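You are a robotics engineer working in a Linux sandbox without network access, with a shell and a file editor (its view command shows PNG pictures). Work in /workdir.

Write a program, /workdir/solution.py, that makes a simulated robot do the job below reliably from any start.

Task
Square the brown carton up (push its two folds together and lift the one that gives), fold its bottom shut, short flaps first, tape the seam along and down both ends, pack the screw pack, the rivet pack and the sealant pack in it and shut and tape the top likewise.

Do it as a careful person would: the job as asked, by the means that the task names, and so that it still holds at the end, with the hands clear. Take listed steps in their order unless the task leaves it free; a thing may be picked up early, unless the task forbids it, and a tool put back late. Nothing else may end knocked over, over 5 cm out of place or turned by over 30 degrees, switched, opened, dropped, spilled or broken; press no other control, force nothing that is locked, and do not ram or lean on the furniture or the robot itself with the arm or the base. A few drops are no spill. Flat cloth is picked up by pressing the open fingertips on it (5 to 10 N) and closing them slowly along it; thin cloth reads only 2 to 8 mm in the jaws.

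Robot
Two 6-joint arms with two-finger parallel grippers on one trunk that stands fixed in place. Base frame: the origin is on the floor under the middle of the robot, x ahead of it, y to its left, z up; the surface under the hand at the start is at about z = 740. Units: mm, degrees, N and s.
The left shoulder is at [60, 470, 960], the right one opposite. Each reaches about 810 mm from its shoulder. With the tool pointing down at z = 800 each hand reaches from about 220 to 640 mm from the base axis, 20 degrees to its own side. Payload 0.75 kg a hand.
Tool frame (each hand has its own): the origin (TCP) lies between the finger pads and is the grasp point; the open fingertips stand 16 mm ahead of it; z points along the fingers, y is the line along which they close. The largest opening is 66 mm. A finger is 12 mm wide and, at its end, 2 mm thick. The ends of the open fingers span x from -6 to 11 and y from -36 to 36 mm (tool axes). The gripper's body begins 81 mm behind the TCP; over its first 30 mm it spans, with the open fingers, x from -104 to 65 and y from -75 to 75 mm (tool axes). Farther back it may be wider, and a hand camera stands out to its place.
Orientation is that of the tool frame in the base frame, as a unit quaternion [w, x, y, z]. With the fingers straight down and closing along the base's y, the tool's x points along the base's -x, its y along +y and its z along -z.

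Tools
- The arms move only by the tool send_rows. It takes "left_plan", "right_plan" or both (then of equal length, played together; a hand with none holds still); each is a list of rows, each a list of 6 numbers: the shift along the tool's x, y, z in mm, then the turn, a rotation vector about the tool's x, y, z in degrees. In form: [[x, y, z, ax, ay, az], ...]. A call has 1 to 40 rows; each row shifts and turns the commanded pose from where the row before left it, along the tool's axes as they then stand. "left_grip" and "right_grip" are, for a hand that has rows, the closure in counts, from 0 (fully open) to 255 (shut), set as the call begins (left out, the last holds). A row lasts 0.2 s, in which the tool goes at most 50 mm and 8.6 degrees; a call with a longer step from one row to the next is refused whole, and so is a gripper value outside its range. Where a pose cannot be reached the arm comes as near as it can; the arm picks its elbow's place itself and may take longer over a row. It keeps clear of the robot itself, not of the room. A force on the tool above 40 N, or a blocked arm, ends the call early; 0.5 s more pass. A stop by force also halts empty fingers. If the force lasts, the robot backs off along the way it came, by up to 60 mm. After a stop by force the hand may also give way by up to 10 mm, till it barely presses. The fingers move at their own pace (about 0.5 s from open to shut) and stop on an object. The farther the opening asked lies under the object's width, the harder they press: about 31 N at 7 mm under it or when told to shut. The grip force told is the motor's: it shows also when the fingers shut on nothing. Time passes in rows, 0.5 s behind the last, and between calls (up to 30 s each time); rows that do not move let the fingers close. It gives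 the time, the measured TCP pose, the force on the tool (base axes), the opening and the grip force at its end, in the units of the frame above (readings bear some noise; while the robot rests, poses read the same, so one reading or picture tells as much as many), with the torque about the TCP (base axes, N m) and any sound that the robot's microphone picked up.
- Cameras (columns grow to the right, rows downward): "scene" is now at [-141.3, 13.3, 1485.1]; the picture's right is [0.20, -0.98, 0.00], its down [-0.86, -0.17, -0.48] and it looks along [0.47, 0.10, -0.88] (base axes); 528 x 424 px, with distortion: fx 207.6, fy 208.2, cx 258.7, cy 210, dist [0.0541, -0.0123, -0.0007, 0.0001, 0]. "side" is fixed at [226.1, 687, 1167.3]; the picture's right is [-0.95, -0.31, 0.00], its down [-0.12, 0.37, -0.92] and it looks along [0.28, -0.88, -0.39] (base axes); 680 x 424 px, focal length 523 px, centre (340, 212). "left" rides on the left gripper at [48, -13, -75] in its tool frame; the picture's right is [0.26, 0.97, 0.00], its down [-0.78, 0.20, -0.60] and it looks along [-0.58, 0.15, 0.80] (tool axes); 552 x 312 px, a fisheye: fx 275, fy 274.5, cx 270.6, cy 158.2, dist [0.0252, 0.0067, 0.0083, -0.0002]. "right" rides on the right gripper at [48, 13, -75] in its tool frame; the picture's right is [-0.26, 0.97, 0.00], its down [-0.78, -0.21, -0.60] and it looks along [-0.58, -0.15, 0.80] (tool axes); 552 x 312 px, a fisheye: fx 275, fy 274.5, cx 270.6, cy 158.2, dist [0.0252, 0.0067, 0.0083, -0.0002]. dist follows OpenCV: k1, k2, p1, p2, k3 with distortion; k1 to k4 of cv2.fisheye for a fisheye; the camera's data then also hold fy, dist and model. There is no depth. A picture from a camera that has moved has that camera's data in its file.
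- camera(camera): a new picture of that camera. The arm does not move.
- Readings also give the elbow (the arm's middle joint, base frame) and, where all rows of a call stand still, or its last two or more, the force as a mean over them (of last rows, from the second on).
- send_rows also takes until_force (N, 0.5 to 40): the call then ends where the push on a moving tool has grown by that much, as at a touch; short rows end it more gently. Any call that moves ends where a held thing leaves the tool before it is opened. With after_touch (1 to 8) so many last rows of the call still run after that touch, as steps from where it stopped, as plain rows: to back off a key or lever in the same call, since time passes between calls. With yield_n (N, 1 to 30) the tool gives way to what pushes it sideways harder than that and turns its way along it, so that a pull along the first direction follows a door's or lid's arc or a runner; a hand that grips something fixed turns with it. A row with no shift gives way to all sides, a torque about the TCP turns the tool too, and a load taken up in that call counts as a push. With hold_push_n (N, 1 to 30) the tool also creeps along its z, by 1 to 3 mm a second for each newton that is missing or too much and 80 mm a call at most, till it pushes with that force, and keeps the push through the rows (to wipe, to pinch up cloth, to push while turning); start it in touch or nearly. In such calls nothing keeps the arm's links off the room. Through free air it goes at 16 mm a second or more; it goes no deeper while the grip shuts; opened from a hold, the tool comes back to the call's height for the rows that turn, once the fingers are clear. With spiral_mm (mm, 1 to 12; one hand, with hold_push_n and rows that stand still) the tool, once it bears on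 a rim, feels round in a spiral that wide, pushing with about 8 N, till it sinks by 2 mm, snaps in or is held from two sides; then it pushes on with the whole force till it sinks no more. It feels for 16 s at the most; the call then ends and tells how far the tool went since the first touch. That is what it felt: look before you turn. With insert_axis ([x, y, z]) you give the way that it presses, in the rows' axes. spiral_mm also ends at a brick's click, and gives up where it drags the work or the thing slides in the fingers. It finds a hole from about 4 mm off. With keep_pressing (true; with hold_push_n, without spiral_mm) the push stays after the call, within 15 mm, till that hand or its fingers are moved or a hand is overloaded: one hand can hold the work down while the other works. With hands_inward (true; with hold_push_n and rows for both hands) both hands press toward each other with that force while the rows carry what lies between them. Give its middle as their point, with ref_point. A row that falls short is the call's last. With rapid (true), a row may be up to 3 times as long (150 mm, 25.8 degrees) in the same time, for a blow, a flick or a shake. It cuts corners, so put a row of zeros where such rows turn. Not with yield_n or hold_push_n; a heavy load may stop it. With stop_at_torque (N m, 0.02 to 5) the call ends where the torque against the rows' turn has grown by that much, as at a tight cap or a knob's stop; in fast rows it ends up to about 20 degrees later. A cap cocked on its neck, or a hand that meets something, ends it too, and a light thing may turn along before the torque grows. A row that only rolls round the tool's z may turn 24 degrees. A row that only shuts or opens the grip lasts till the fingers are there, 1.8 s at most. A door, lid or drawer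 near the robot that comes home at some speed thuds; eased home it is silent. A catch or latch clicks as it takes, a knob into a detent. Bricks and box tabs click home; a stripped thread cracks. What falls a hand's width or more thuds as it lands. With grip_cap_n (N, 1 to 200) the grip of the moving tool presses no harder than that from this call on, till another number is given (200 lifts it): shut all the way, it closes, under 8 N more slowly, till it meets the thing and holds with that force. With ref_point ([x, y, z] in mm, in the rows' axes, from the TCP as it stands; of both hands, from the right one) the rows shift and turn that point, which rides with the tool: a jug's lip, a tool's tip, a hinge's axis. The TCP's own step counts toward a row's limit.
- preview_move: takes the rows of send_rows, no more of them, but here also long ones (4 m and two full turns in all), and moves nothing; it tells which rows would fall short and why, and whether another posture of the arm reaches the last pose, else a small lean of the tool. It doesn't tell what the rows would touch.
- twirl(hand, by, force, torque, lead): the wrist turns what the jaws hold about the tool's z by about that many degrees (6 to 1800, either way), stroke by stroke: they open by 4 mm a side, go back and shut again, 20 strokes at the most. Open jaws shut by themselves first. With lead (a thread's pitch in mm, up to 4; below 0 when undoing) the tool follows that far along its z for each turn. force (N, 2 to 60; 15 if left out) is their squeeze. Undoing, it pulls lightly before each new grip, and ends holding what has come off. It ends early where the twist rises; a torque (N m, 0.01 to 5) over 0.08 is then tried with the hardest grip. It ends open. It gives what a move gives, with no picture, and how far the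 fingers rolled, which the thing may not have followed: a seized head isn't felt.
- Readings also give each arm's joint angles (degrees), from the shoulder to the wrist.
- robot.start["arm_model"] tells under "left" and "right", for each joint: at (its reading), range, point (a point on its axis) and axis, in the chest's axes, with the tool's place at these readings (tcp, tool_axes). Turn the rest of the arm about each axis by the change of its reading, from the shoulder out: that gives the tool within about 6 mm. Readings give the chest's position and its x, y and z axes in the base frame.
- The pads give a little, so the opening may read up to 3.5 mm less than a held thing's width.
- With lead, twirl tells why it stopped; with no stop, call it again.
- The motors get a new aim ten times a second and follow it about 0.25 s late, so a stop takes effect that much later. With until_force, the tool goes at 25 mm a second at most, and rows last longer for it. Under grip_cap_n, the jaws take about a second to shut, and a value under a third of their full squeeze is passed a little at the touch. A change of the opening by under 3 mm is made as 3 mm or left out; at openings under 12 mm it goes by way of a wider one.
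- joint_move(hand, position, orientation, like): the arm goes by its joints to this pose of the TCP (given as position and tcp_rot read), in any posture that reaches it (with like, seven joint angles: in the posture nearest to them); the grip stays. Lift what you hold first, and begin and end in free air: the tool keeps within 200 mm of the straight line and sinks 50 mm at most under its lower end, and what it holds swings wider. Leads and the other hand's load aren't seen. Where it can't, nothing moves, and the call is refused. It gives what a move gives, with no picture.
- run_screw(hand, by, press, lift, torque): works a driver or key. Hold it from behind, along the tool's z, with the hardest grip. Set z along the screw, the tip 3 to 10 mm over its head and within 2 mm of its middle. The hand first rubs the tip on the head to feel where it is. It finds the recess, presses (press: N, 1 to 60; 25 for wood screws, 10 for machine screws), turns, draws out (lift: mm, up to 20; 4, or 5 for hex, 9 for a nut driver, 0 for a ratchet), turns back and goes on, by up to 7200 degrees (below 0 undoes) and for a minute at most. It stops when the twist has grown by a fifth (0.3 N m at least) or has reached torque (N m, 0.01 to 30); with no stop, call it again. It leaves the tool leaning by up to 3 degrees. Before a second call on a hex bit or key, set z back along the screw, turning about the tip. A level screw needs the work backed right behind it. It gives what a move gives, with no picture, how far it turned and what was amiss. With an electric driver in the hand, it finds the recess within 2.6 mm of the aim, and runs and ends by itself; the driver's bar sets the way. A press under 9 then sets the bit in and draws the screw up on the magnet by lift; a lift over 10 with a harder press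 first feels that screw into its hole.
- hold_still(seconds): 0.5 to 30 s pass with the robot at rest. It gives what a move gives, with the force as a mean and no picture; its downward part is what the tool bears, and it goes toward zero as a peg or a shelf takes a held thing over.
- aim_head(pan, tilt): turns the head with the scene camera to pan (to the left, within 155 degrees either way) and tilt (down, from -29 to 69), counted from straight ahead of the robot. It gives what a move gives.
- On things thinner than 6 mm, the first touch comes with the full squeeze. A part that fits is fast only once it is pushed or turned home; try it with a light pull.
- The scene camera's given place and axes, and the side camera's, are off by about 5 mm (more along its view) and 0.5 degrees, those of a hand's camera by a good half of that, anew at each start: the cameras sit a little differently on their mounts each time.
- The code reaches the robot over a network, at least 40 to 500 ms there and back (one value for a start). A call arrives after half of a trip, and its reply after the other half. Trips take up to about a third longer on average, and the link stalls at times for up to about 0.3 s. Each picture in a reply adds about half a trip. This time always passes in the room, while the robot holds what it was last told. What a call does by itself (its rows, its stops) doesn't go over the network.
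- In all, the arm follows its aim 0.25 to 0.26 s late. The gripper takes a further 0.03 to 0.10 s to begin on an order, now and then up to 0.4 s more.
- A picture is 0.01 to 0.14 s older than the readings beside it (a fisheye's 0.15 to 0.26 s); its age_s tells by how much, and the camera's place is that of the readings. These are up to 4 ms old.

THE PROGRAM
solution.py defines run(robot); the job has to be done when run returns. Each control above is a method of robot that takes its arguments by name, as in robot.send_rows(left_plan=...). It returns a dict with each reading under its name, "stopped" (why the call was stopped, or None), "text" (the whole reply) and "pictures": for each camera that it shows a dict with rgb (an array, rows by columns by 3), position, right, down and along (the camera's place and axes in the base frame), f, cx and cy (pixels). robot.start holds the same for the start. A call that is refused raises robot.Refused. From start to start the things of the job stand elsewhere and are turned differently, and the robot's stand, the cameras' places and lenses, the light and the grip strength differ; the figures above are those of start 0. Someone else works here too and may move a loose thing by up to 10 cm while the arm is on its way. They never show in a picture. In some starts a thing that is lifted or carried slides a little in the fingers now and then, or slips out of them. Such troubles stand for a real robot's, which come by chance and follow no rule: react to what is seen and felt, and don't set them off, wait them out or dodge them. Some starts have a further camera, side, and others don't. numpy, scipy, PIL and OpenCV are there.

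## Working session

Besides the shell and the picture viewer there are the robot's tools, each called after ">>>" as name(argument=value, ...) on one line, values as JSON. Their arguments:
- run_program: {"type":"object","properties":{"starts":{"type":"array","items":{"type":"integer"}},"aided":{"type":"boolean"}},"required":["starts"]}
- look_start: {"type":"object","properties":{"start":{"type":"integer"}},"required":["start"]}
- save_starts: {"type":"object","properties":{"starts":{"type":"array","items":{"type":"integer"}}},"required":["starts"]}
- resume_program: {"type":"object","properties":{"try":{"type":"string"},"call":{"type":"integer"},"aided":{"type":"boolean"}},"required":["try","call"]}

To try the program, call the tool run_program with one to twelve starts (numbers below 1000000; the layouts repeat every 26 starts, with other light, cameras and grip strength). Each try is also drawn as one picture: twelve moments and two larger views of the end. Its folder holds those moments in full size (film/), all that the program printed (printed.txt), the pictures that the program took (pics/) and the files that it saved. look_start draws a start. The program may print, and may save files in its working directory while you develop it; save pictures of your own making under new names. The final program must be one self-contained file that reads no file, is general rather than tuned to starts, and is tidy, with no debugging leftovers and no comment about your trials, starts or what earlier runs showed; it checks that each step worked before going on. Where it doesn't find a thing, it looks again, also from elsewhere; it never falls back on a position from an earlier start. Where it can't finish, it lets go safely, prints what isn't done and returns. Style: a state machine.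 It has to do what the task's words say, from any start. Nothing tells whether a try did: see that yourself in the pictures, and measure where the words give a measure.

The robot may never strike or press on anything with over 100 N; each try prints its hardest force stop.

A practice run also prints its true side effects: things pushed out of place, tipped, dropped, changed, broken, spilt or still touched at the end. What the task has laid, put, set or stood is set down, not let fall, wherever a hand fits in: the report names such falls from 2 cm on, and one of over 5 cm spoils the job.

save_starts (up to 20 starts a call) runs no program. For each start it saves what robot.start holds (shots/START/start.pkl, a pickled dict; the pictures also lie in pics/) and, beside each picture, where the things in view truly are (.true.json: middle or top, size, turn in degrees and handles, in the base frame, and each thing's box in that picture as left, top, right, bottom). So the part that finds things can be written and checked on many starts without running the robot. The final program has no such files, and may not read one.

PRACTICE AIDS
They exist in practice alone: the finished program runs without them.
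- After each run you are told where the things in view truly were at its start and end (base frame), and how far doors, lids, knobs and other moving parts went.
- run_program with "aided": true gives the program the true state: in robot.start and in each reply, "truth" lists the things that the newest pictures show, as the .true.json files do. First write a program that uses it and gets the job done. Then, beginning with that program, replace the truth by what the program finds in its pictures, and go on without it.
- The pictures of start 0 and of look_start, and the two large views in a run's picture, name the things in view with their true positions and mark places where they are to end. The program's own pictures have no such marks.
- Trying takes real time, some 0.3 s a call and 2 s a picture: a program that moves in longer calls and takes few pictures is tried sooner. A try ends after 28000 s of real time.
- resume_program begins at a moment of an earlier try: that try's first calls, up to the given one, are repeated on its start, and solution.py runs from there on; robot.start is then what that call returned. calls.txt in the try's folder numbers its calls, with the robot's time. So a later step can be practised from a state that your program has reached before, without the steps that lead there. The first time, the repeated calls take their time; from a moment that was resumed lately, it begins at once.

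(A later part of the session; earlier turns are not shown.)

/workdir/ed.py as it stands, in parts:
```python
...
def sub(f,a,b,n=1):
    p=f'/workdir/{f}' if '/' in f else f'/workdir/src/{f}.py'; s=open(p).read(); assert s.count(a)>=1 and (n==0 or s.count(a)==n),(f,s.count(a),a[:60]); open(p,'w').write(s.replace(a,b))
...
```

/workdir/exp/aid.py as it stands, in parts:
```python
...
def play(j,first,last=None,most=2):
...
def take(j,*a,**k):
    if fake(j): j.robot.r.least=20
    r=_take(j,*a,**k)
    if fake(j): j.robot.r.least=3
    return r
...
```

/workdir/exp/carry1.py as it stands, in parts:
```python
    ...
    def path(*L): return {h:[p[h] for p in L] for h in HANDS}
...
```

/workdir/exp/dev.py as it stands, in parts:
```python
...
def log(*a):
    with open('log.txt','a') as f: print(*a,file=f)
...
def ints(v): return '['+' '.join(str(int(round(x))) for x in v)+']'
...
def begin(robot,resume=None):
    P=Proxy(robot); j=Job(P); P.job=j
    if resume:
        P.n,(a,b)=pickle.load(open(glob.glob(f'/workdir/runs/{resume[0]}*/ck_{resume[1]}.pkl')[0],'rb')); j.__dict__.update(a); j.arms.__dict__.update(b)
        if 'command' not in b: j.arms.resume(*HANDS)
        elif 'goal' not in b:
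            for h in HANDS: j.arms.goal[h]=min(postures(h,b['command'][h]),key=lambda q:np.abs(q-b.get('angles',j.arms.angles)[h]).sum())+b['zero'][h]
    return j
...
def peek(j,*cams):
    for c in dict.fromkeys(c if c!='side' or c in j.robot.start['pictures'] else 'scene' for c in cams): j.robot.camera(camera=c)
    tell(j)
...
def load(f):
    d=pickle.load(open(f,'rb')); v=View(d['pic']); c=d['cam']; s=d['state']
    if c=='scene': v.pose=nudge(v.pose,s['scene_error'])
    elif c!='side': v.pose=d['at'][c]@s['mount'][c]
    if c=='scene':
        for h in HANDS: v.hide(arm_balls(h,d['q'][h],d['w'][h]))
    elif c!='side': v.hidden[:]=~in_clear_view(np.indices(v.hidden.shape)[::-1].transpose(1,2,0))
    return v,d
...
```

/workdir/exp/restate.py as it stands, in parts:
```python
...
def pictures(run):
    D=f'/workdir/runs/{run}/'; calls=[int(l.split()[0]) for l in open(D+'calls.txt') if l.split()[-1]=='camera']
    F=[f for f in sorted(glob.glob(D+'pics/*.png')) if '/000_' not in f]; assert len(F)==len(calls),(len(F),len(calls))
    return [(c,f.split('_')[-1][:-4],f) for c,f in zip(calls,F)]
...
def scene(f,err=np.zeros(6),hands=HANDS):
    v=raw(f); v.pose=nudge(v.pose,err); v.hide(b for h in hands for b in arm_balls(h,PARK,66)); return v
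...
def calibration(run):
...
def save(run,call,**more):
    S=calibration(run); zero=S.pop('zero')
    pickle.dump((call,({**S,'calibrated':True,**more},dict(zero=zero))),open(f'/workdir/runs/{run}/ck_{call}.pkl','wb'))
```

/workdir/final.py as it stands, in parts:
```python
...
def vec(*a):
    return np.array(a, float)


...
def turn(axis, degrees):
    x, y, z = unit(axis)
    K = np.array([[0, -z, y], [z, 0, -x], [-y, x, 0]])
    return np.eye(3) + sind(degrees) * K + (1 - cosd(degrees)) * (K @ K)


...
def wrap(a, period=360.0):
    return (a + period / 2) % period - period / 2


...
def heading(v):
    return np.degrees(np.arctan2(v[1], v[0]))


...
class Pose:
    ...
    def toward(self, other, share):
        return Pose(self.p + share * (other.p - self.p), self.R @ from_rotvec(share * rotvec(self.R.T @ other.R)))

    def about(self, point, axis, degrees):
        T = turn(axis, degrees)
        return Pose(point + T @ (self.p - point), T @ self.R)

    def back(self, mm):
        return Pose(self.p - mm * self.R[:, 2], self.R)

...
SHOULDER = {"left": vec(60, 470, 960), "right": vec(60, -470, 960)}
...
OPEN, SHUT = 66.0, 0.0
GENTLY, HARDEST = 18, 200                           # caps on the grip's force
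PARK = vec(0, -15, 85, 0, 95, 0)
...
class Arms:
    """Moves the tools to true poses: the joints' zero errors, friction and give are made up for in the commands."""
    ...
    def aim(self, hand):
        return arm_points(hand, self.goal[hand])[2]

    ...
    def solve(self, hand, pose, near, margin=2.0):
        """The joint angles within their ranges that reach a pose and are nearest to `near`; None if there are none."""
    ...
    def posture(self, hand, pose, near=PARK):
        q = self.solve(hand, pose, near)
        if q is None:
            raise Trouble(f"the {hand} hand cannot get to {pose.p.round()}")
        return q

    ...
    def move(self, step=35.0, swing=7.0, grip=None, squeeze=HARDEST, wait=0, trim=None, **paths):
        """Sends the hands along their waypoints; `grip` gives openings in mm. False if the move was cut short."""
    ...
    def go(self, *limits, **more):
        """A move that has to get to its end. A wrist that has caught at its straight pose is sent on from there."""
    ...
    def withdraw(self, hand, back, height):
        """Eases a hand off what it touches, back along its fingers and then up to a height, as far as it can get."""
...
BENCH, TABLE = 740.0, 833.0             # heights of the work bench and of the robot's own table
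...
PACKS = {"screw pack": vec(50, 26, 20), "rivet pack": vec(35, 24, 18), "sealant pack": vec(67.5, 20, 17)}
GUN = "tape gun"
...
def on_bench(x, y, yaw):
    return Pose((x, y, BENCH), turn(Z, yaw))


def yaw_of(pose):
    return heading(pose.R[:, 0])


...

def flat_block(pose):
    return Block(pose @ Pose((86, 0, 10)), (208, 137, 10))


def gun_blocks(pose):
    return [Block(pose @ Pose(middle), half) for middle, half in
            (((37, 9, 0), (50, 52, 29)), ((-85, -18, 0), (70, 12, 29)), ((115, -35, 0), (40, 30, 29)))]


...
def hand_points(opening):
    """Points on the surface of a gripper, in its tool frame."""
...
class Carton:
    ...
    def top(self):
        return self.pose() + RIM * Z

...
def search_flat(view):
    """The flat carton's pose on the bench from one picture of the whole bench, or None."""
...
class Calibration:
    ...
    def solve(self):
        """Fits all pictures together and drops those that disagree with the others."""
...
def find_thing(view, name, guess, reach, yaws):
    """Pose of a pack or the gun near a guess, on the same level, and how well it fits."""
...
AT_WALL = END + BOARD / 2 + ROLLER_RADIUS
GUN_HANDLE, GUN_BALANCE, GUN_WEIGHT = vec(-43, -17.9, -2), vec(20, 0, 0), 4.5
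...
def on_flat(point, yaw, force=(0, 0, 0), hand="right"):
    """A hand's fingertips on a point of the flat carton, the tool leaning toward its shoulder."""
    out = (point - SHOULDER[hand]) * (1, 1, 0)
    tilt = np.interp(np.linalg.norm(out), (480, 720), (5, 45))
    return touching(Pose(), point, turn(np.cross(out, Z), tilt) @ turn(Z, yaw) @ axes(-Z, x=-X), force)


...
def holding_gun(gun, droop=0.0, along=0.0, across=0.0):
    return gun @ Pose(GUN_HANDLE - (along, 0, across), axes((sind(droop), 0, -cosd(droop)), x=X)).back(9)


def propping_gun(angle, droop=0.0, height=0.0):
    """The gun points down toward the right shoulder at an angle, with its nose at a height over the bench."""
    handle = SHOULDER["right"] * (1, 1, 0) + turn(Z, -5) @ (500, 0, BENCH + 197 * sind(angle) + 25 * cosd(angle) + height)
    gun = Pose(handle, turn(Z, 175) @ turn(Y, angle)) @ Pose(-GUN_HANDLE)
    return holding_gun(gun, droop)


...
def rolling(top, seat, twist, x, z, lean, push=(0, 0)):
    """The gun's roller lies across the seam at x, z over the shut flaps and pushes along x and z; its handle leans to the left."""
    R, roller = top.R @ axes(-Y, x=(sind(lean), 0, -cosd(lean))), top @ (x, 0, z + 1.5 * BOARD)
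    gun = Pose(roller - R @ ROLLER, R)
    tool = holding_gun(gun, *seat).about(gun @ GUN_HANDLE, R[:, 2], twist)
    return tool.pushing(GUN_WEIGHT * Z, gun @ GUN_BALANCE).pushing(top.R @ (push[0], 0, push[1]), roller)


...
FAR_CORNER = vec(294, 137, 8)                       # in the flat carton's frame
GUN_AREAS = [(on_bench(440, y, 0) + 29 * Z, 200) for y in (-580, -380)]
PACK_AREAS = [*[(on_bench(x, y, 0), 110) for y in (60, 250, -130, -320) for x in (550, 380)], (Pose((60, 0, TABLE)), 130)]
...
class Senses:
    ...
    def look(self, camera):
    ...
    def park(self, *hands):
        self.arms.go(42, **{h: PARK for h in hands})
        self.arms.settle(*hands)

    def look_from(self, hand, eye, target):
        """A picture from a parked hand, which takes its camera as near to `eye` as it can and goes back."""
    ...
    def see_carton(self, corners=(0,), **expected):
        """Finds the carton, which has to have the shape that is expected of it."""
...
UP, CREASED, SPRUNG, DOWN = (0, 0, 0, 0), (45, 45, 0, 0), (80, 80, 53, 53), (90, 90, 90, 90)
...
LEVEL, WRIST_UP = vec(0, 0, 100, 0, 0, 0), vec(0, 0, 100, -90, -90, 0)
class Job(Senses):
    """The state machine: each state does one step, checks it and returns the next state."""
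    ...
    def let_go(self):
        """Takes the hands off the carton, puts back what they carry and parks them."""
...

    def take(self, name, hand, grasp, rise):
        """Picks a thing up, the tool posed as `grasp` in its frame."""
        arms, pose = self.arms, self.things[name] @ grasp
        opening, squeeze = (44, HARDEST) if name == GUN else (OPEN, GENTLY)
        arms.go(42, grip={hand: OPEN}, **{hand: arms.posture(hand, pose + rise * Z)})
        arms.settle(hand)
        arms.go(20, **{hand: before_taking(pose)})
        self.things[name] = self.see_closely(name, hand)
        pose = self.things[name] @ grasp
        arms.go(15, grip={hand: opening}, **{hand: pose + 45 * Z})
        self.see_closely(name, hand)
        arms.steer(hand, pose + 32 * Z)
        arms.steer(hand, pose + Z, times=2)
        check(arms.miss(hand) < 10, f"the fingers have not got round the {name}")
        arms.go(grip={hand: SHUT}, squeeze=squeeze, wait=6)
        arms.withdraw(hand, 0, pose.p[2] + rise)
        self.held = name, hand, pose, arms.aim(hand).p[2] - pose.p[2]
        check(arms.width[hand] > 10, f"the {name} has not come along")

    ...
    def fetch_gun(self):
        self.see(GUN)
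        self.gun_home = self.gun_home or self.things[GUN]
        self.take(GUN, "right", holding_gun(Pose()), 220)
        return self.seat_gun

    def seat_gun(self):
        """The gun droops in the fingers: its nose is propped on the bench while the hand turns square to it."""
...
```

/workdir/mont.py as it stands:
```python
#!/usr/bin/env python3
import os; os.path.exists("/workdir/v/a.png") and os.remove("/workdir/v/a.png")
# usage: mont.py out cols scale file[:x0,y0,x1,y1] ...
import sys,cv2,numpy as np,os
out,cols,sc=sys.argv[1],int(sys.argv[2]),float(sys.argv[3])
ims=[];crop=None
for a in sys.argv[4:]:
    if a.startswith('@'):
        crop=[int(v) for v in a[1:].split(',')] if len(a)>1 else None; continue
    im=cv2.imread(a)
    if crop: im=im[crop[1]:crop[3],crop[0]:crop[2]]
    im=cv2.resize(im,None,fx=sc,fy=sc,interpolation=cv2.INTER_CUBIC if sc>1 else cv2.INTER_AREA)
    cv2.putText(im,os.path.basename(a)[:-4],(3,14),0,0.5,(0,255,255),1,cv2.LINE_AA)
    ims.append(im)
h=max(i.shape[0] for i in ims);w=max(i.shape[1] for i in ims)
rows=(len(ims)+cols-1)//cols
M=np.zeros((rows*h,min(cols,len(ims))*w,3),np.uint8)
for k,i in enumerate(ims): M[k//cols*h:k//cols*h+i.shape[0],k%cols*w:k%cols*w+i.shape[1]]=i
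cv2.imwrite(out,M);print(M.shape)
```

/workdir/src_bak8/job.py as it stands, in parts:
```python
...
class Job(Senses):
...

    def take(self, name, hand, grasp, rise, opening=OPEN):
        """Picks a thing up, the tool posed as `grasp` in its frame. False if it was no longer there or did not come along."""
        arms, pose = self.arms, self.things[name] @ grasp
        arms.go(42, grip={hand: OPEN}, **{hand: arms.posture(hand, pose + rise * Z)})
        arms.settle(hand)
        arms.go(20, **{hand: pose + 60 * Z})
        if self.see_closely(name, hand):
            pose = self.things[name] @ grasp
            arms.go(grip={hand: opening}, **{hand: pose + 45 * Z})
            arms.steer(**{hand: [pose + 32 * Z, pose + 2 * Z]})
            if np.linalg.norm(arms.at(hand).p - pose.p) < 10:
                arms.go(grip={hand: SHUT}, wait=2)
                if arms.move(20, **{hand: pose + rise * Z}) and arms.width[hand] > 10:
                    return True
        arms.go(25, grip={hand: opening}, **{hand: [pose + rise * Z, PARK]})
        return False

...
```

```bash
cd /workdir && cat > /tmp/a.py <<'X'
import sys; sys.path.insert(0,'/workdir/exp')
from restate import *
r='114_start266'; S=calibration(r); P=pictures(r); f={c:f for c,h,f in P}
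v=scene(f[129],S['scene_error']); flat=search_flat(v)
g,sh=find_thing(v,GUN,*GUN_AREAS[0],range(-90,270,12)); print(g.p,yaw_of(g),sh)
things={GUN:g,**{n:find_thing(v,n,*PACK_AREAS[-1],range(-90,90,12))[0] for n in PACKS}}
for c in (131,138): save(r,c,things=things,snag=flat@FAR_CORNER)
for c in (132,139,148,155,163,169):
    F=search_flat(scene(f[c],S['scene_error'])); print(c,F.p,yaw_of(F),F@FAR_CORNER)
X
python3 /tmp/a.py
cat > solution.py <<'X'
import sys; sys.path.insert(0,'/workdir/exp')
from aid import *
def run(robot):
    print(robot.start['text']); 
    j=begin(robot,('114_start262',215)); peek(j,'scene','right'); print(j.robot.seen.get('red tape gun'))
X
```

```text
[ 474.4 -686.8  769. ] -5.177386747005373 0.9545454545454546
132 [ 568.  -317.3  740. ] -88.21025293033273 [ 714.1 -606.9  748. ]
139 [ 502.2 -204.9  740. ] -88.20741216306907 [ 648.3 -494.5  748. ]
148 [ 527.2 -234.3  740. ] -87.51473939262884 [ 676.8 -522.1  748. ]
155 [ 549.  -262.9  740. ] -87.41227014659049 [ 699.1 -550.4  748. ]
163 [ 441. -103.  740.] -87.03120138963791 [ 593.  -389.5  748. ]
169 [ 446.  -101.3  740. ] -82.40283650239361 [ 620.6 -374.6  748. ]
```

>>> resume_program(try="114_start262", call=215, aided=true)

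```text
start 262: the program ran to its end; ended at 439 s after 2 calls; force stops 0; side effects: parcel back bottom is still touched; parcel front bottom is still touched; parcel screws is still touched; parcel rivets is still touched; parcel sealant is still touched; picture: runs/115_start262/film.png
truly, at the start (base frame, mm): brown carton middle [519.0, -160.0, 742.0], turned -111.0 degrees; screw pack middle [329.0, 69.0, 760.0], turned 140.0 degrees; brown carton inside top [478.0, -144.0, 828.0], turned -111.0 degrees; rivet pack middle [476.0, 123.0, 758.0], turned -118.0 degrees; sealant pack middle [469.0, 36.0, 757.0], turned -80.0 degrees; brown carton back bottom flap middle [372.0, -286.0, 752.0], turned to 0.0 degrees (shut 90.0, open 0.0); brown carton front bottom flap middle [432.0, -127.0, 742.0], turned to 0.0 degrees (shut 90.0, open 0.0); brown carton left bottom flap middle [448.0, -96.0, 749.0], turned to 0.0 degrees (shut 90.0, open 0.0); brown carton right bottom flap middle [363.0, -320.0, 745.0], turned to -0.0 degrees (shut 90.0, open 0.0); brown carton back wall middle [460.0, -319.0, 752.0], turned to 178.0 degrees (shut 90.0, open 0.0); brown carton left wall middle [532.0, -127.0, 749.0], turned to 2.0 degrees (shut 90.0, open 0.0); brown carton back top flap middle [548.0, -352.0, 752.0], turned to 0.0 degrees (shut 90.0, open 0.0); brown carton front top flap middle [607.0, -193.0, 742.0], turned to 0.0 degrees (shut 90.0, open 0.0); brown carton left top flap middle [616.0, -159.0, 749.0], turned to 0.0 degrees (shut 90.0, open 0.0)
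truly, at the end (base frame, mm): brown carton middle [317.0, -205.0, 876.0], turned -74.0 degrees; screw pack middle [81.0, -92.0, 853.0], turned 90.0 degrees; brown carton inside top [400.0, -181.0, 921.0], turned -74.0 degrees; rivet pack middle [85.0, 87.0, 851.0], turned -90.0 degrees; sealant pack middle [80.0, -3.0, 850.0], turned -90.0 degrees; brown carton left bottom flap middle [378.0, -109.0, 923.0], turned to 89.7 degrees (shut 90.0, open 0.0); brown carton left wall middle [368.0, -67.0, 876.0], turned to 87.9 degrees (shut 90.0, open 0.0); brown carton front bottom flap middle [358.0, -193.0, 929.0], turned to 87.7 degrees (shut 90.0, open 0.0); brown carton back bottom flap middle [444.0, -175.0, 929.0], turned to 87.1 degrees (shut 90.0, open 0.0); brown carton back wall middle [485.0, -163.0, 876.0], turned to 92.1 degrees (shut 90.0, open 0.0); brown carton left top flap middle [368.0, -67.0, 787.0], turned to -0.2 degrees (shut 90.0, open 0.0); brown carton right bottom flap middle [424.0, -259.0, 923.0], turned to 89.7 degrees (shut 90.0, open 0.0); red tape gun middle [510.0, -553.0, 789.0], turned 106.0 degrees; brown carton front top flap middle [318.0, -205.0, 783.0], turned to 1.6 degrees (shut 90.0, open 0.0); brown carton back top flap middle [484.0, -163.0, 783.0], turned to 1.5 degrees (shut 90.0, open 0.0); orange crew t-shirt middle [784.0, -602.0, 784.0], its own corners (two of the hem, then the upper outer ends) [[877.0, -594.0, 743.0], [773.0, -621.0, 742.0], [864.0, -473.0, 752.0], [852.0, -662.0, 741.0]], the middle of its top edge [673.0, -570.0, 744.0], 12% lying open
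truly, parts that move: brown carton back bottom flap turns from 90 (shut) to 0 (open) degrees: 0 at the start, -8.7 to 90.3 on the way, 87.1 at the end; brown carton front bottom flap turns from 90 (shut) to 0 (open) degrees: 0 at the start, -1 to 90.3 on the way, 87.7 at the end; brown carton left bottom flap turns from 90 (shut) to 0 (open) degrees: 0 at the start, 0 to 110.5 on the way, 89.7 at the end; brown carton right bottom flap turns from 90 (shut) to 0 (open) degrees: -0 at the start, -0.1 to 109.2 on the way, 89.7 at the end; brown carton back wall turns from 90 (shut) to 0 (open) degrees: 178 at the start, 89.8 to 178 on the way, 92.1 at the end; brown carton left wall turns from 90 (shut) to 0 (open) degrees: 2 at the start, 2 to 90.2 on the way, 87.9 at the end; brown carton back top flap turns from 90 (shut) to 0 (open) degrees: 0 at the start, -1.2 to 1.5 on the way, 1.5 at the end; brown carton front top flap turns from 90 (shut) to 0 (open) degrees: 0 at the start, 0 to 5.5 on the way, 1.6 at the end
clock: 438.4
left_position: [379.3, -94.2, 955.2]
left_tcp_rot: [0.244, 0.523, 0.792, -0.196]
left_contact_force: [-1.6, 3.9, 3.5]
left_torque: [-0.04, -0.01, -0.03]
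left_gripper_width: 65.5
left_grasp_force: 0.9
left_joint angles: [57.9, 39.0, 0.0, 58.6, 11.6, 47.4, -14.3]
left_elbow: [184.9, 271.0, 1156.0]
right_position: [475.2, -493.1, 997.6]
right_tcp_rot: [0.632, 0.185, 0.665, 0.353]
right_contact_force: [1.0, 0.2, -2.3]
right_torque: [0.01, -0.1, 0.01]
right_gripper_width: 0.0
right_grasp_force: 25.4
right_joint angles: [-17.5, 5.8, 0.0, 145.8, -33.7, -68.6, 60.0]
right_elbow: [146.0, -497.0, 1251.9]
right joints allow a turn about the tool's z of: [110.0, -230.0]
chest position: [-0.3, 0.2, 959.8]
chest axes: [[1.0, 0.0, 0.0001], [0.0, 1.0, -0.0001], [-0.0001, 0.0001, 1.0]]
head pan, tilt: [-20.0, 50.0]
heard: thud
stopped in row 13 (right hand): the held thing left the tool; the commanded pose is now the measured one
{'name': 'red tape gun', 'centre': [510.0, -553.0, 789.0], 'size': [307.0, 125.0, 58.0], 'yaw': 106.0, 'tilt': 90, 'foot_top_z': [676.0, 903.0], 'handles': [[536.0, -642.0, 772.0]]}
```

```bash
cd /workdir && cat ed.py && python3 - <<'X'
from ed import *
sub('shapes','''def flat_block(pose):''','''def roll_of(gun):
    """The turn about its handle by which the gun lies otherwise than on its side plate."""
    return heading(gun.R[2, :0:-1])


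def gun_on_bench(place, roll):
    """The gun with its handle level, rolled by an angle."""
    corners = np.concatenate([block.corners() for block in gun_blocks(Pose(R=turn(X, roll)))])
    return Pose((*place.p[:2], BENCH - corners[:, 2].min()), turn(Z, yaw_of(place)) @ turn(X, roll))


def flat_block(pose):''')
sub('job','''    def take(self, name, hand, grasp, rise):
        """Picks a thing up, the tool posed as `grasp` in its frame."""
        arms, pose = self.arms, self.things[name] @ grasp
        opening, squeeze = (44, HARDEST) if name == GUN else (OPEN, GENTLY)
''','''    def take(self, name, hand, grasp, rise, opening=OPEN):
        """Picks a thing up, the tool posed as `grasp` in its frame."""
        arms, pose = self.arms, self.things[name] @ grasp
''')
sub('job','squeeze=squeeze, wait=6','squeeze=HARDEST if name == GUN else GENTLY, wait=6')
sub('job','''        self.gun_home = self.gun_home or self.things[GUN]
        self.take(GUN, "right", holding_gun(Pose()), 220)
        return self.seat_gun
''','''        self.gun_home = self.gun_home or gun_on_bench(self.things[GUN], 0)
        if abs(roll_of(self.things[GUN])) > 45:
            return self.right_gun
        self.take(GUN, "right", holding_gun(Pose()), 220, 44)
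        return self.seat_gun

    def right_gun(self):
        """The gun has fallen and does not lie on its plate: it is taken to its own place and there rolled a quarter turn that way."""
        arms, gun = self.arms, self.things[GUN]
        roll, end = round(roll_of(gun)), Pose(R=turn(Z, 180 * (gun.R[0, 0] > 0)))
        grasp = holding_gun(Pose(), 0, 17).about(GUN_HANDLE, X, -roll) @ end
        angles = np.linspace(-180, -97, 6) if abs(roll) > 135 else np.linspace(roll, 0.4 * roll, 4)
        way = [gun_on_bench(self.gun_home @ end @ Pose(R=turn(Z, 180)), angle) @ grasp + 3 * Z for angle in angles]
        self.take(GUN, "right", grasp, 160, 56); peek(self, 'scene', 'right')
        arms.go(25, right=arms.posture("right", way[0] + 160 * Z))
        arms.go(12, 5, right=way); peek(self, 'scene', 'right')
        arms.go(grip=dict(right=50), wait=2)
        self.held = None
        arms.go(20, right=[way[-1].back(50), way[-1].back(50) + 130 * Z, PARK])
        return self.fetch_gun
''')
X
cat > exp/gun.py <<'X'
import sys; sys.path.insert(0,'/workdir/exp')
from aid import *
RESTS4=[Pose(29*Z),Pose(47*Z,turn(Y,-6.6)@turn(X,90)),Pose(29*Z,turn(X,180)),Pose(49*Z,turn(Y,-21)@turn(X,-90))]
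def true_gun(t):
    c=vec(*t['centre']); h=vec(*t['handles'][0]); span=t['foot_top_z'][1]-t['foot_top_z'][0]
    yaw=heading(c-h); yaw=yaw+wrap(t['yaw']-yaw,90)
    k=(3 if span>195 else 1) if 45<t['tilt']<135 else (0 if (turn(Z,-yaw)@(h-c))[1]<0 else 2)
    return on_bench(*(c-3*X)[:2],yaw)@RESTS4[k]
def truly(j,pics=True):
    peek(j,'scene'); t=j.robot.seen['red tape gun']; g=j.things[GUN]=true_gun(t); log('TRUE',t['centre'],t['yaw'],t['tilt'],t['foot_top_z'],t['handles'],'roll',round(roll_of(g)))
    if pics: j.look_from('right',vec(*g.p[:2],1090),g.p)
    return g
def blind(j):
    def closely(n,h): j.look(h); return j.things[n]
    j.see_closely=closely
def topple(j,s):
    "pushes a standing gun over, s=+1 toward its hub"
    g=j.things[GUN]; d=s*g.R[:,2]; p=g@(37,9,0); p[2]=BENCH+88; a=j.arms
    at=lambda x,z=0:on_flat(p+x*d+z*Z,heading(p-SHOULDER['right']))
    a.go(42,grip=dict(right=SHUT),right=a.posture('right',at(-60,90))); a.go(12,right=[at(-60),at(30),at(30,90)]); j.park('right')
X
cat > solution.py <<'X'
import sys; sys.path.insert(0,'/workdir/exp')
from gun import *
def run(robot):
    j=begin(robot,('114_start262',215)); j.arms.opening['right']=0; j.arms.opening['left']=66; j.let_go(); blind(j)
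    truly(j); topple(j,1)
    for k in range(3):
        g=truly(j)
        if abs(roll_of(g))<45: break
        play(j,'right_gun','right_gun')
X
cat > /tmp/a.py <<'X'
import sys; sys.path.insert(0,'/workdir/exp')
from gun import *
class R: start=pickle.load(open('/workdir/shots/23/start.pkl','rb'))
a=Arms(R)
for home in (on_bench(477,-617,13),on_bench(474,-687,-5),on_bench(440,-540,20)):
  for e in (0,180):
    for roll in (90,180,-90):
        end=Pose(R=turn(Z,e)); grasp = holding_gun(Pose(), 0, 17).about(GUN_HANDLE, X, -roll) @ end
        angles = np.linspace(-180, -97, 6) if abs(roll) > 135 else np.linspace(roll, 0.4 * roll, 4)
        way = [gun_on_bench(home @ end @ Pose(R=turn(Z, 180)), angle) @ grasp + 3 * Z for angle in angles]
        q=PARK; o=[]
        for p in [way[0]+160*Z,*way,way[-1].back(50),way[-1].back(50)+130*Z]:
            q=a.solve('right',p,q); o.append(q)
            if q is None: break
        print(e,roll,[None if q is None else ints(q) for q in (o[0],o[-3] if len(o)>2 else None,o[-1])],round(min((p@hand_points(50))[:,2].min() for p in way)-740))
X
python3 /tmp/a.py
```

```text
# small helpers for editing the sources
import re
def sub(f,a,b,n=1):
    p=f'/workdir/{f}' if '/' in f else f'/workdir/src/{f}.py'; s=open(p).read(); assert s.count(a)>=1 and (n==0 or s.count(a)==n),(f,s.count(a),a[:60]); open(p,'w').write(s.replace(a,b))
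def put(f,name,text):
    "replaces a function or method (with what follows it up to the next def on its level) by text"
    p=f'/workdir/src/{f}.py'; s=open(p).read(); m=re.search(rf'^( *)def {name}\(',s,re.M); ind=len(m.group(1))
    e=re.compile(rf'\n+(?= {{0,{ind}}}\S)|\n*\Z').search(s,m.end())
    open(p,'w').write(s[:m.start()]+text.strip('\n')+s[e.start():] if text.strip() else s[:m.start()].rstrip('\n')+s[e.start():])
0 90 ['[-16 29 68 0 83 -29]', '[-22 46 70 15 75 -40]', None] 27
0 180 ['[-17 31 67 0 82 -30]', '[9 51 96 -89 82 57]', '[16 32 100 -83 87 41]'] 27
0 -90 ['[-15 28 63 0 89 -28]', '[6 39 99 -68 60 40]', '[11 21 94 -57 74 20]'] 45
180 90 ['[-24 9 98 0 73 -37]', '[-2 30 126 -86 52 60]', '[6 3 124 -63 64 28]'] 27
180 180 ['[-22 8 103 0 69 -35]', '[-38 44 81 29 96 -59]', None] 27
180 -90 ['[-24 8 94 0 79 -37]', '[-40 52 71 30 103 -59]', None] 45
0 90 ['[-25 36 56 0 88 -20]', '[-31 50 62 17 77 -31]', None] 27
0 180 ['[-27 38 56 0 86 -22]', '[-2 58 79 -83 87 47]', '[4 41 81 -79 94 33]'] 27
0 -90 ['[-25 36 50 0 94 -20]', '[-4 46 83 -60 69 34]', '[0 31 76 -54 84 17]'] 45
180 90 ['[-31 12 93 0 74 -26]', '[-9 34 115 -73 58 53]', '[-3 12 111 -58 73 29]'] 27
180 180 ['[-29 12 97 0 71 -24]', '[-50 54 72 43 107 -53]', None] 27
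180 -90 ['[-31 11 88 0 80 -26]', '[-49 51 73 36 98 -53]', '[-52 44 53 40 121 -39]'] 45
0 90 ['[-7 18 86 0 77 -27]', '[-22 55 70 37 97 -52]', '[-25 47 53 40 118 -38]'] 27
0 180 ['[-9 20 85 0 75 -29]', '[22 47 107 -85 84 64]', '[29 27 109 -79 91 46]'] 27
0 -90 ['[-6 16 82 0 82 -26]', '[18 34 110 -68 61 48]', '[24 14 105 -56 77 26]'] 45
180 90 ['[-15 -1 111 0 70 -35]', '[12 26 136 -86 53 69]', '[20 -4 133 -61 68 33]'] 27
180 180 ['[-13 -2 115 0 67 -33]', '[-34 46 89 33 104 -65]', None] 27
180 -90 ['[-16 -3 107 0 76 -36]', '[-34 43 90 28 95 -65]', '[-37 33 73 30 119 -53]'] 45
```

```bash
cd /workdir && python3 - <<'X'
from ed import *
sub('job','''        arms, gun = self.arms, self.things[GUN]
        roll, end = round(roll_of(gun)), Pose(R=turn(Z, 180 * (gun.R[0, 0] > 0)))
''','''        arms, roll = self.arms, round(roll_of(self.things[GUN]))
        end = Pose(R=turn(Z, 180 * (roll == 90)))
''')
X
```

```text
(no output)
```

>>> resume_program(try="114_start262", call=215, aided=true)

```text
start 262: the program crashed; ended at 460 s after 10 calls; force stops 0; side effects: parcel screws is still touched; parcel rivets is still touched; parcel sealant is still touched; picture: runs/116_start262/film.png
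truly, at the start (base frame, mm): brown carton middle [519.0, -160.0, 742.0], turned -111.0 degrees; screw pack middle [329.0, 69.0, 760.0], turned 140.0 degrees; brown carton inside top [478.0, -144.0, 828.0], turned -111.0 degrees; rivet pack middle [476.0, 123.0, 758.0], turned -118.0 degrees; sealant pack middle [469.0, 36.0, 757.0], turned -80.0 degrees; brown carton back bottom flap middle [372.0, -286.0, 752.0], turned to 0.0 degrees (shut 90.0, open 0.0); brown carton front bottom flap middle [432.0, -127.0, 742.0], turned to 0.0 degrees (shut 90.0, open 0.0); brown carton left bottom flap middle [448.0, -96.0, 749.0], turned to 0.0 degrees (shut 90.0, open 0.0); brown carton right bottom flap middle [363.0, -320.0, 745.0], turned to -0.0 degrees (shut 90.0, open 0.0); brown carton back wall middle [460.0, -319.0, 752.0], turned to 178.0 degrees (shut 90.0, open 0.0); brown carton left wall middle [532.0, -127.0, 749.0], turned to 2.0 degrees (shut 90.0, open 0.0); brown carton back top flap middle [548.0, -352.0, 752.0], turned to 0.0 degrees (shut 90.0, open 0.0); brown carton front top flap middle [607.0, -193.0, 742.0], turned to 0.0 degrees (shut 90.0, open 0.0); brown carton left top flap middle [616.0, -159.0, 749.0], turned to 0.0 degrees (shut 90.0, open 0.0)
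truly, at the end (base frame, mm): brown carton middle [305.0, -169.0, 876.0], turned -74.0 degrees; screw pack middle [81.0, -92.0, 853.0], turned 90.0 degrees; brown carton inside top [389.0, -145.0, 921.0], turned -74.0 degrees; rivet pack middle [85.0, 87.0, 851.0], turned -90.0 degrees; sealant pack middle [81.0, -3.0, 850.0], turned -90.0 degrees; brown carton right bottom flap middle [412.0, -224.0, 924.0], turned to 88.9 degrees (shut 90.0, open 0.0); brown carton right wall middle [422.0, -266.0, 876.0], turned to 87.9 degrees (shut 90.0, open 0.0); brown carton front bottom flap middle [338.0, -160.0, 953.0], turned to 53.0 degrees (shut 90.0, open 0.0); brown carton back bottom flap middle [441.0, -137.0, 953.0], turned to 53.0 degrees (shut 90.0, open 0.0); red tape gun middle [502.0, -580.0, 789.0], turned 103.0 degrees; brown carton right top flap middle [422.0, -265.0, 787.0], turned to 0.4 degrees (shut 90.0, open 0.0)
truly, parts that move: brown carton back bottom flap turns from 90 (shut) to 0 (open) degrees: 0 at the start, 0 to 90.3 on the way, 53 at the end; brown carton front bottom flap turns from 90 (shut) to 0 (open) degrees: 0 at the start, 0 to 90.3 on the way, 53 at the end; brown carton left bottom flap turns from 90 (shut) to 0 (open) degrees: 0 at the start, 0 to 90 on the way, 88.9 at the end; brown carton right bottom flap turns from 90 (shut) to 0 (open) degrees: -0 at the start, -0 to 90 on the way, 88.9 at the end; brown carton back wall turns from 90 (shut) to 0 (open) degrees: 178 at the start, 92.1 to 178 on the way, 92.1 at the end; brown carton left wall turns from 90 (shut) to 0 (open) degrees: 2 at the start, 2 to 87.9 on the way, 87.9 at the end; brown carton back top flap turns from 90 (shut) to 0 (open) degrees: 0 at the start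, 0 to 1.4 on the way, 0.6 at the end; brown carton front top flap turns from 90 (shut) to 0 (open) degrees: 0 at the start, 0 to 2 on the way, 1.4 at the end
Traceback (most recent call last):
  File "solution.py", line 5, in run
    truly(j); topple(j,1)
    ~~~~~^^^
  File "/workdir/exp/gun.py", line 10, in truly
    peek(j,'scene'); t=j.robot.seen['red tape gun']; g=j.things[GUN]=true_gun(t); log('TRUE',t['centre'],t['yaw'],t['tilt'],t['foot_top_z'],t['handles'],'roll',round(roll_of(g)))
    ~~~~^^^^^^^^^^^
  File "/workdir/exp/dev.py", line 48, in peek
    for c in dict.fromkeys(c if c!='side' or c in j.robot.start['pictures'] else 'scene' for c in cams): j.robot.camera(camera=c)
                                                                                                         ~~~~~~~~~~~~~~^^^^^^^^^^
  File "/workdir/exp/dev.py", line 19, in call
    pickle.dump(dict(pic=p,truth=T,cam=c,at={h:j.arms.at(h) for h in HANDS},q={h:j.arms.joints(h) for h in HANDS},w=j.arms.width,state=state(j)[0]),open(f'p{s.n:03d}_{c}.pkl','wb'))
    ~~~~~~~~~~~^^^^^^^^^^^^^^^^^^^^^^^^^^^^^^^^^^^^^^^^^^^^^^^^^^^^^^^^^^^^^^^^^^^^^^^^^^^^^^^^^^^^^^^^^^^^^^^^^^^^^^^^^^^^^^^^^^^^^^^^^^^^^^^^^^^^^^^^^^^^^^^^^^^^^^^^^^^^^^^^^^^^^^
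AttributeError: Can't get local object 'blind.<locals>.closely'
```

```bash
cd /workdir && cut -c1-170 runs/116*/log.txt | grep -av "^   truth"; ls runs/116*/p*.png | tr '\n' ' ' | sed 's/runs.116_start262.//g'
```

```text
#216 t439 L[376 -95 948] e[1 0 0] a0 F[0 -2 17] w66 R[474 -500 995] e[0 -4 2] a1 F[-1 0 0] w24
#217 t442 R[394 -518 1073] e[-3 -4 3] a1 F[1 0 -4] w24
#218 t448 R[372 -474 1174] e[-2 -4 -1] a1 F[-4 -1 -4] w24
#219 t449 R[374 -474 1176] e[0 -4 1] a1 F[-4 1 -5] w24
#220 t450 R[369 -475 1177] e[-5 -5 3] a1 F[4 -1 4] w24
#221 t453 L[361 -52 1034] e[1 0 -36] a5 F[-2 5 -3] w66
#222 t457 L[383 459 1177] e[9 -11 3] a5 F[5 -1 3] w66
#223 t458 L[385 459 1174] e[11 -11 -1] a5 F[-3 0 -5] w66
#224 t460 L[383 460 1177] e[9 -10 2] a5 F[5 0 4] w66
p225_scene.png 
```

```bash
cd /workdir && python3 - <<'X'
from ed import *
sub('exp/gun.py','''    def closely(n,h): j.look(h); return j.things[n]
    j.see_closely=closely''','''    def closely(j,n,h): j.look(h); return j.things[n]
    Job.see_closely=closely''')
X
```

```text
(no output)
```

>>> resume_program(try="114_start262", call=215, aided=true)

```text
start 262: the program ran to its end; ended at 519 s after 47 calls; force stops 0; side effects: parcel screws is still touched; parcel rivets is still touched; parcel sealant is still touched; picture: runs/117_start262/film.png
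truly, at the start (base frame, mm): brown carton middle [519.0, -160.0, 742.0], turned -111.0 degrees; screw pack middle [329.0, 69.0, 760.0], turned 140.0 degrees; brown carton inside top [478.0, -144.0, 828.0], turned -111.0 degrees; rivet pack middle [476.0, 123.0, 758.0], turned -118.0 degrees; sealant pack middle [469.0, 36.0, 757.0], turned -80.0 degrees; brown carton back bottom flap middle [372.0, -286.0, 752.0], turned to 0.0 degrees (shut 90.0, open 0.0); brown carton front bottom flap middle [432.0, -127.0, 742.0], turned to 0.0 degrees (shut 90.0, open 0.0); brown carton left bottom flap middle [448.0, -96.0, 749.0], turned to 0.0 degrees (shut 90.0, open 0.0); brown carton right bottom flap middle [363.0, -320.0, 745.0], turned to -0.0 degrees (shut 90.0, open 0.0); brown carton back wall middle [460.0, -319.0, 752.0], turned to 178.0 degrees (shut 90.0, open 0.0); brown carton left wall middle [532.0, -127.0, 749.0], turned to 2.0 degrees (shut 90.0, open 0.0); brown carton back top flap middle [548.0, -352.0, 752.0], turned to 0.0 degrees (shut 90.0, open 0.0); brown carton front top flap middle [607.0, -193.0, 742.0], turned to 0.0 degrees (shut 90.0, open 0.0); brown carton left top flap middle [616.0, -159.0, 749.0], turned to 0.0 degrees (shut 90.0, open 0.0)
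truly, at the end (base frame, mm): brown carton middle [307.0, -176.0, 876.0], turned -74.0 degrees; screw pack middle [81.0, -92.0, 853.0], turned 90.0 degrees; brown carton inside top [391.0, -151.0, 921.0], turned -74.0 degrees; rivet pack middle [85.0, 87.0, 851.0], turned -90.0 degrees; sealant pack middle [81.0, -3.0, 850.0], turned -90.0 degrees; brown carton right bottom flap middle [415.0, -229.0, 924.0], turned to 88.9 degrees (shut 90.0, open 0.0); brown carton right wall middle [426.0, -271.0, 876.0], turned to 87.9 degrees (shut 90.0, open 0.0); brown carton front bottom flap middle [340.0, -166.0, 953.0], turned to 53.0 degrees (shut 90.0, open 0.0); brown carton back bottom flap middle [443.0, -143.0, 953.0], turned to 53.0 degrees (shut 90.0, open 0.0); red tape gun middle [477.0, -588.0, 769.0], turned -173.0 degrees; brown carton right top flap middle [426.0, -271.0, 787.0], turned to 0.4 degrees (shut 90.0, open 0.0)
truly, parts that move: brown carton back bottom flap turns from 90 (shut) to 0 (open) degrees: 0 at the start, 0 to 90.3 on the way, 53 at the end; brown carton front bottom flap turns from 90 (shut) to 0 (open) degrees: 0 at the start, 0 to 90.3 on the way, 53 at the end; brown carton left bottom flap turns from 90 (shut) to 0 (open) degrees: 0 at the start, 0 to 90 on the way, 88.9 at the end; brown carton right bottom flap turns from 90 (shut) to 0 (open) degrees: -0 at the start, -0 to 90 on the way, 88.9 at the end; brown carton back wall turns from 90 (shut) to 0 (open) degrees: 178 at the start, 92.1 to 178 on the way, 92.1 at the end; brown carton left wall turns from 90 (shut) to 0 (open) degrees: 2 at the start, 2 to 87.9 on the way, 87.9 at the end; brown carton back top flap turns from 90 (shut) to 0 (open) degrees: 0 at the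 start, 0 to 1.4 on the way, 0.7 at the end; brown carton front top flap turns from 90 (shut) to 0 (open) degrees: 0 at the start, 0 to 2 on the way, 1.4 at the end
```

```bash
cd /workdir && cut -c1-170 runs/117*/log.txt | grep -av "^   truth" | tail -n +10; ls runs/117*/p*.png | tr '\n' ' ' | sed 's/runs.117_start262.//g'
```

```text
TRUE [502.0, -580.0, 789.0] 103.0 90 [676.0, 903.0] [[524.0, -671.0, 772.0]] roll -90
#226 t463 R[500 -595 1001] e[-2 -2 0] a1 F[-7 4 -2] w66
#229 t467 R[373 -470 1175] e[-1 0 0] a0 F[4 0 4] w66
#230 t469 R[551 -532 934] e[1 -2 -1] a0 F[-8 2 -1] w0
#231 t475 R[460 -550 932] e[-3 0 -2] a1 F[1 0 -2] w0
#232 t477 R[372 -473 1173] e[-2 -3 -2] a0 F[0 -1 -3] w0
TRUE [444.0, -596.0, 789.0] 122.0 90 [676.0, 903.0] [[494.0, -675.0, 772.0]] roll -90
#234 t479 R[451 -603 999] e[-4 -3 -3] a0 F[-7 4 -3] w66
#237 t482 R[374 -471 1174] e[0 -1 -1] a0 F[4 0 4] w66
-- right_gun
#238 t485 R[475 -654 952] e[-2 -3 0] a0 F[-8 4 -1] w66
#239 t486 R[458 -621 857] e[-1 0 -6] a0 F[5 -3 0] w66
#242 t488 R[476 -652 839] e[-2 -1 1] a0 F[-7 4 1] w56
#245 t491 R[478 -653 825] e[0 -2 0] a0 F[-3 2 2] w56
#246 t492 R[478 -653 794] e[1 -2 0] a0 F[2 0 2] w56
#247 t494 R[478 -653 793] e[1 -2 0] a0 F[-3 1 2] w34 g34
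#248 t497 R[475 -653 941] e[-3 -2 -11] a2 F[1 0 -8] w34 g33
#251 t500 R[536 -601 981] e[0 1 -10] a1 F[5 -2 -4] w34 g33
#252 t506 R[528 -579 813] e[-2 2 -4] a1 F[0 -1 -1] w34 g33
#255 t507 R[529 -580 814] e[-2 2 -3] a0 F[2 -1 0] w50
#256 t513 R[371 -471 1172] e[-2 -1 -3] a1 F[0 0 -3] w50
== checkpoint 257 after right_gun
TRUE [477.0, -588.0, 769.0] -173.0 0 [740.0, 798.0] [[568.0, -560.0, 769.0]] roll 0
#259 t516 R[484 -593 1003] e[-4 -2 2] a0 F[-10 3 -3] w66
#262 t519 R[374 -468 1173] e[0 2 -2] a0 F[3 -1 4] w66
p225_scene.png p228_right.png p233_scene.png p236_right.png p241_right.png p244_right.png p249_scene.png p250_right.png p253_scene.png p254_right.png p258_scene.png p261_right.png 
```

```bash
cd /workdir && cat >> exp/gun.py <<'X'
def drop(j,k):
    a=j.arms; j.take(GUN,'right',holding_gun(Pose()),220,44); j.seat=np.zeros(3)
    P=lambda *s:a.posture('right',propping_gun(*s),LEVEL)
    if k==1: a.go(25,6,right=P(45,40,70))
    if k>=2: j.seat_gun()
    if k>=3:
        T=rolling(j.carton.top(),j.seat,0,AT_WALL+60,20,-30); a.go(25,4,right=a.aim('right').toward(T,[0.35,0.7,1][k-3]))
    a.move(grip=dict(right=a.width['right']+9),wait=3); a.move(grip=dict(right=OPEN),wait=3); j.held=None
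    a.withdraw('right',40,1100); j.park('right')
def right(j):
    for k in range(4):
        g=truly(j)
        if abs(roll_of(g))<45 or g.p[2]<700: break
        play(j,'right_gun','right_gun')
X
cat > solution.py <<'X'
import sys; sys.path.insert(0,'/workdir/exp')
from gun import *
def run(robot):
    j=begin(robot,('114_start262',215)); j.arms.opening['right']=0; j.arms.opening['left']=66; j.let_go(); blind(j); j.robot.quiet=True
    right(j); j.see_carton(upper=SPRUNG)
    for k in (2,0,3,1,4,5,2):
        log('DROP',k); drop(j,k); right(j)
X
```

```text
(no output)
```

>>> resume_program(try="114_start262", call=215, aided=true)

```text
start 262: the program crashed; ended at 540 s after 63 calls; force stops 0; side effects: parcel screws is still touched; parcel rivets is still touched; parcel sealant is still touched; picture: runs/118_start262/film.png
truly, at the start (base frame, mm): brown carton middle [519.0, -160.0, 742.0], turned -111.0 degrees; screw pack middle [329.0, 69.0, 760.0], turned 140.0 degrees; brown carton inside top [478.0, -144.0, 828.0], turned -111.0 degrees; rivet pack middle [476.0, 123.0, 758.0], turned -118.0 degrees; sealant pack middle [469.0, 36.0, 757.0], turned -80.0 degrees; brown carton back bottom flap middle [372.0, -286.0, 752.0], turned to 0.0 degrees (shut 90.0, open 0.0); brown carton front bottom flap middle [432.0, -127.0, 742.0], turned to 0.0 degrees (shut 90.0, open 0.0); brown carton left bottom flap middle [448.0, -96.0, 749.0], turned to 0.0 degrees (shut 90.0, open 0.0); brown carton right bottom flap middle [363.0, -320.0, 745.0], turned to -0.0 degrees (shut 90.0, open 0.0); brown carton back wall middle [460.0, -319.0, 752.0], turned to 178.0 degrees (shut 90.0, open 0.0); brown carton left wall middle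 [532.0, -127.0, 749.0], turned to 2.0 degrees (shut 90.0, open 0.0); brown carton back top flap middle [548.0, -352.0, 752.0], turned to 0.0 degrees (shut 90.0, open 0.0); brown carton front top flap middle [607.0, -193.0, 742.0], turned to 0.0 degrees (shut 90.0, open 0.0); brown carton left top flap middle [616.0, -159.0, 749.0], turned to 0.0 degrees (shut 90.0, open 0.0)
truly, at the end (base frame, mm): brown carton middle [311.0, -176.0, 876.0], turned -71.0 degrees; screw pack middle [81.0, -92.0, 853.0], turned 90.0 degrees; brown carton inside top [394.0, -148.0, 921.0], turned -71.0 degrees; rivet pack middle [85.0, 87.0, 851.0], turned -90.0 degrees; sealant pack middle [81.0, -3.0, 850.0], turned -90.0 degrees; brown carton right bottom flap middle [421.0, -225.0, 924.0], turned to 88.9 degrees (shut 90.0, open 0.0); brown carton right wall middle [434.0, -267.0, 876.0], turned to 87.9 degrees (shut 90.0, open 0.0); brown carton front bottom flap middle [344.0, -165.0, 953.0], turned to 53.0 degrees (shut 90.0, open 0.0); brown carton back bottom flap middle [445.0, -137.0, 953.0], turned to 53.0 degrees (shut 90.0, open 0.0); brown carton right top flap middle [433.0, -266.0, 787.0], turned to 0.4 degrees (shut 90.0, open 0.0)
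truly, parts that move: brown carton back bottom flap turns from 90 (shut) to 0 (open) degrees: 0 at the start, 0 to 90.3 on the way, 53 at the end; brown carton front bottom flap turns from 90 (shut) to 0 (open) degrees: 0 at the start, 0 to 90.3 on the way, 53 at the end; brown carton left bottom flap turns from 90 (shut) to 0 (open) degrees: 0 at the start, 0 to 90 on the way, 88.9 at the end; brown carton right bottom flap turns from 90 (shut) to 0 (open) degrees: -0 at the start, -0 to 90 on the way, 88.9 at the end; brown carton back wall turns from 90 (shut) to 0 (open) degrees: 178 at the start, 92.1 to 178 on the way, 92.1 at the end; brown carton left wall turns from 90 (shut) to 0 (open) degrees: 2 at the start, 2 to 87.9 on the way, 87.9 at the end; brown carton back top flap turns from 90 (shut) to 0 (open) degrees: 0 at the start, 0 to 1.4 on the way, 0.7 at the end; brown carton front top flap turns from 90 (shut) to 0 (open) degrees: 0 at the start, 0 to 2 on the way, 1.4 at the end
Traceback (most recent call last):
  File "solution.py", line 7, in run
    log('DROP',k); drop(j,k); right(j)
                              ~~~~~^^^
  File "/workdir/exp/gun.py", line 32, in right
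    g=truly(j)
  File "/workdir/exp/gun.py", line 10, in truly
    peek(j,'scene'); t=j.robot.seen['red tape gun']; g=j.things[GUN]=true_gun(t); log('TRUE',t['centre'],t['yaw'],t['tilt'],t['foot_top_z'],t['handles'],'roll',round(roll_of(g)))
                       ~~~~~~~~~~~~^^^^^^^^^^^^^^^^
KeyError: 'red tape gun'
```

```bash
cd /workdir && cut -c1-170 runs/118*/log.txt | grep -av "^   truth\|checkpoint\|seat\|droop"
```

```text
#216 t439 L[376 -95 948] e[1 0 0] a0 F[0 -2 17] w66 R[474 -500 995] e[0 -4 2] a1 F[-1 0 0] w24
#217 t442 R[394 -517 1073] e[-3 -3 3] a1 F[1 0 -4] w24
#218 t448 R[372 -474 1173] e[-1 -4 -2] a1 F[-3 -1 -4] w24
#219 t449 R[373 -474 1175] e[-1 -4 0] a1 F[-4 1 -5] w24
#220 t450 R[369 -475 1178] e[-5 -5 3] a1 F[4 -1 4] w24
#221 t453 L[362 -51 1034] e[2 1 -36] a5 F[-2 5 -3] w66
#222 t457 L[383 460 1177] e[9 -10 2] a5 F[4 -1 4] w66
#223 t458 L[386 459 1174] e[12 -11 -1] a5 F[-4 -1 -4] w66
#224 t460 L[383 461 1177] e[9 -9 2] a5 F[4 0 3] w66
TRUE [502.0, -580.0, 789.0] 103.0 90 [676.0, 903.0] [[524.0, -671.0, 772.0]] roll -90
-- right_gun
TRUE [474.0, -587.0, 769.0] -173.0 0 [740.0, 798.0] [[564.0, -559.0, 769.0]] roll 0
      carton [392 -151] y-72 c90 moved [-33 1 3] fit 0.95 err [0 1 -1 2]
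DROP 2
#274 t534 R[550 -510 1077] e[1 3 0] a0 F[-1 1 -2] w31 heard: thud
```

```bash
cd /workdir && ./mont.py v/a.png 2 1 $(ls runs/118*/p*.png | tail -4)
```

```text
(848, 1104, 3)
```

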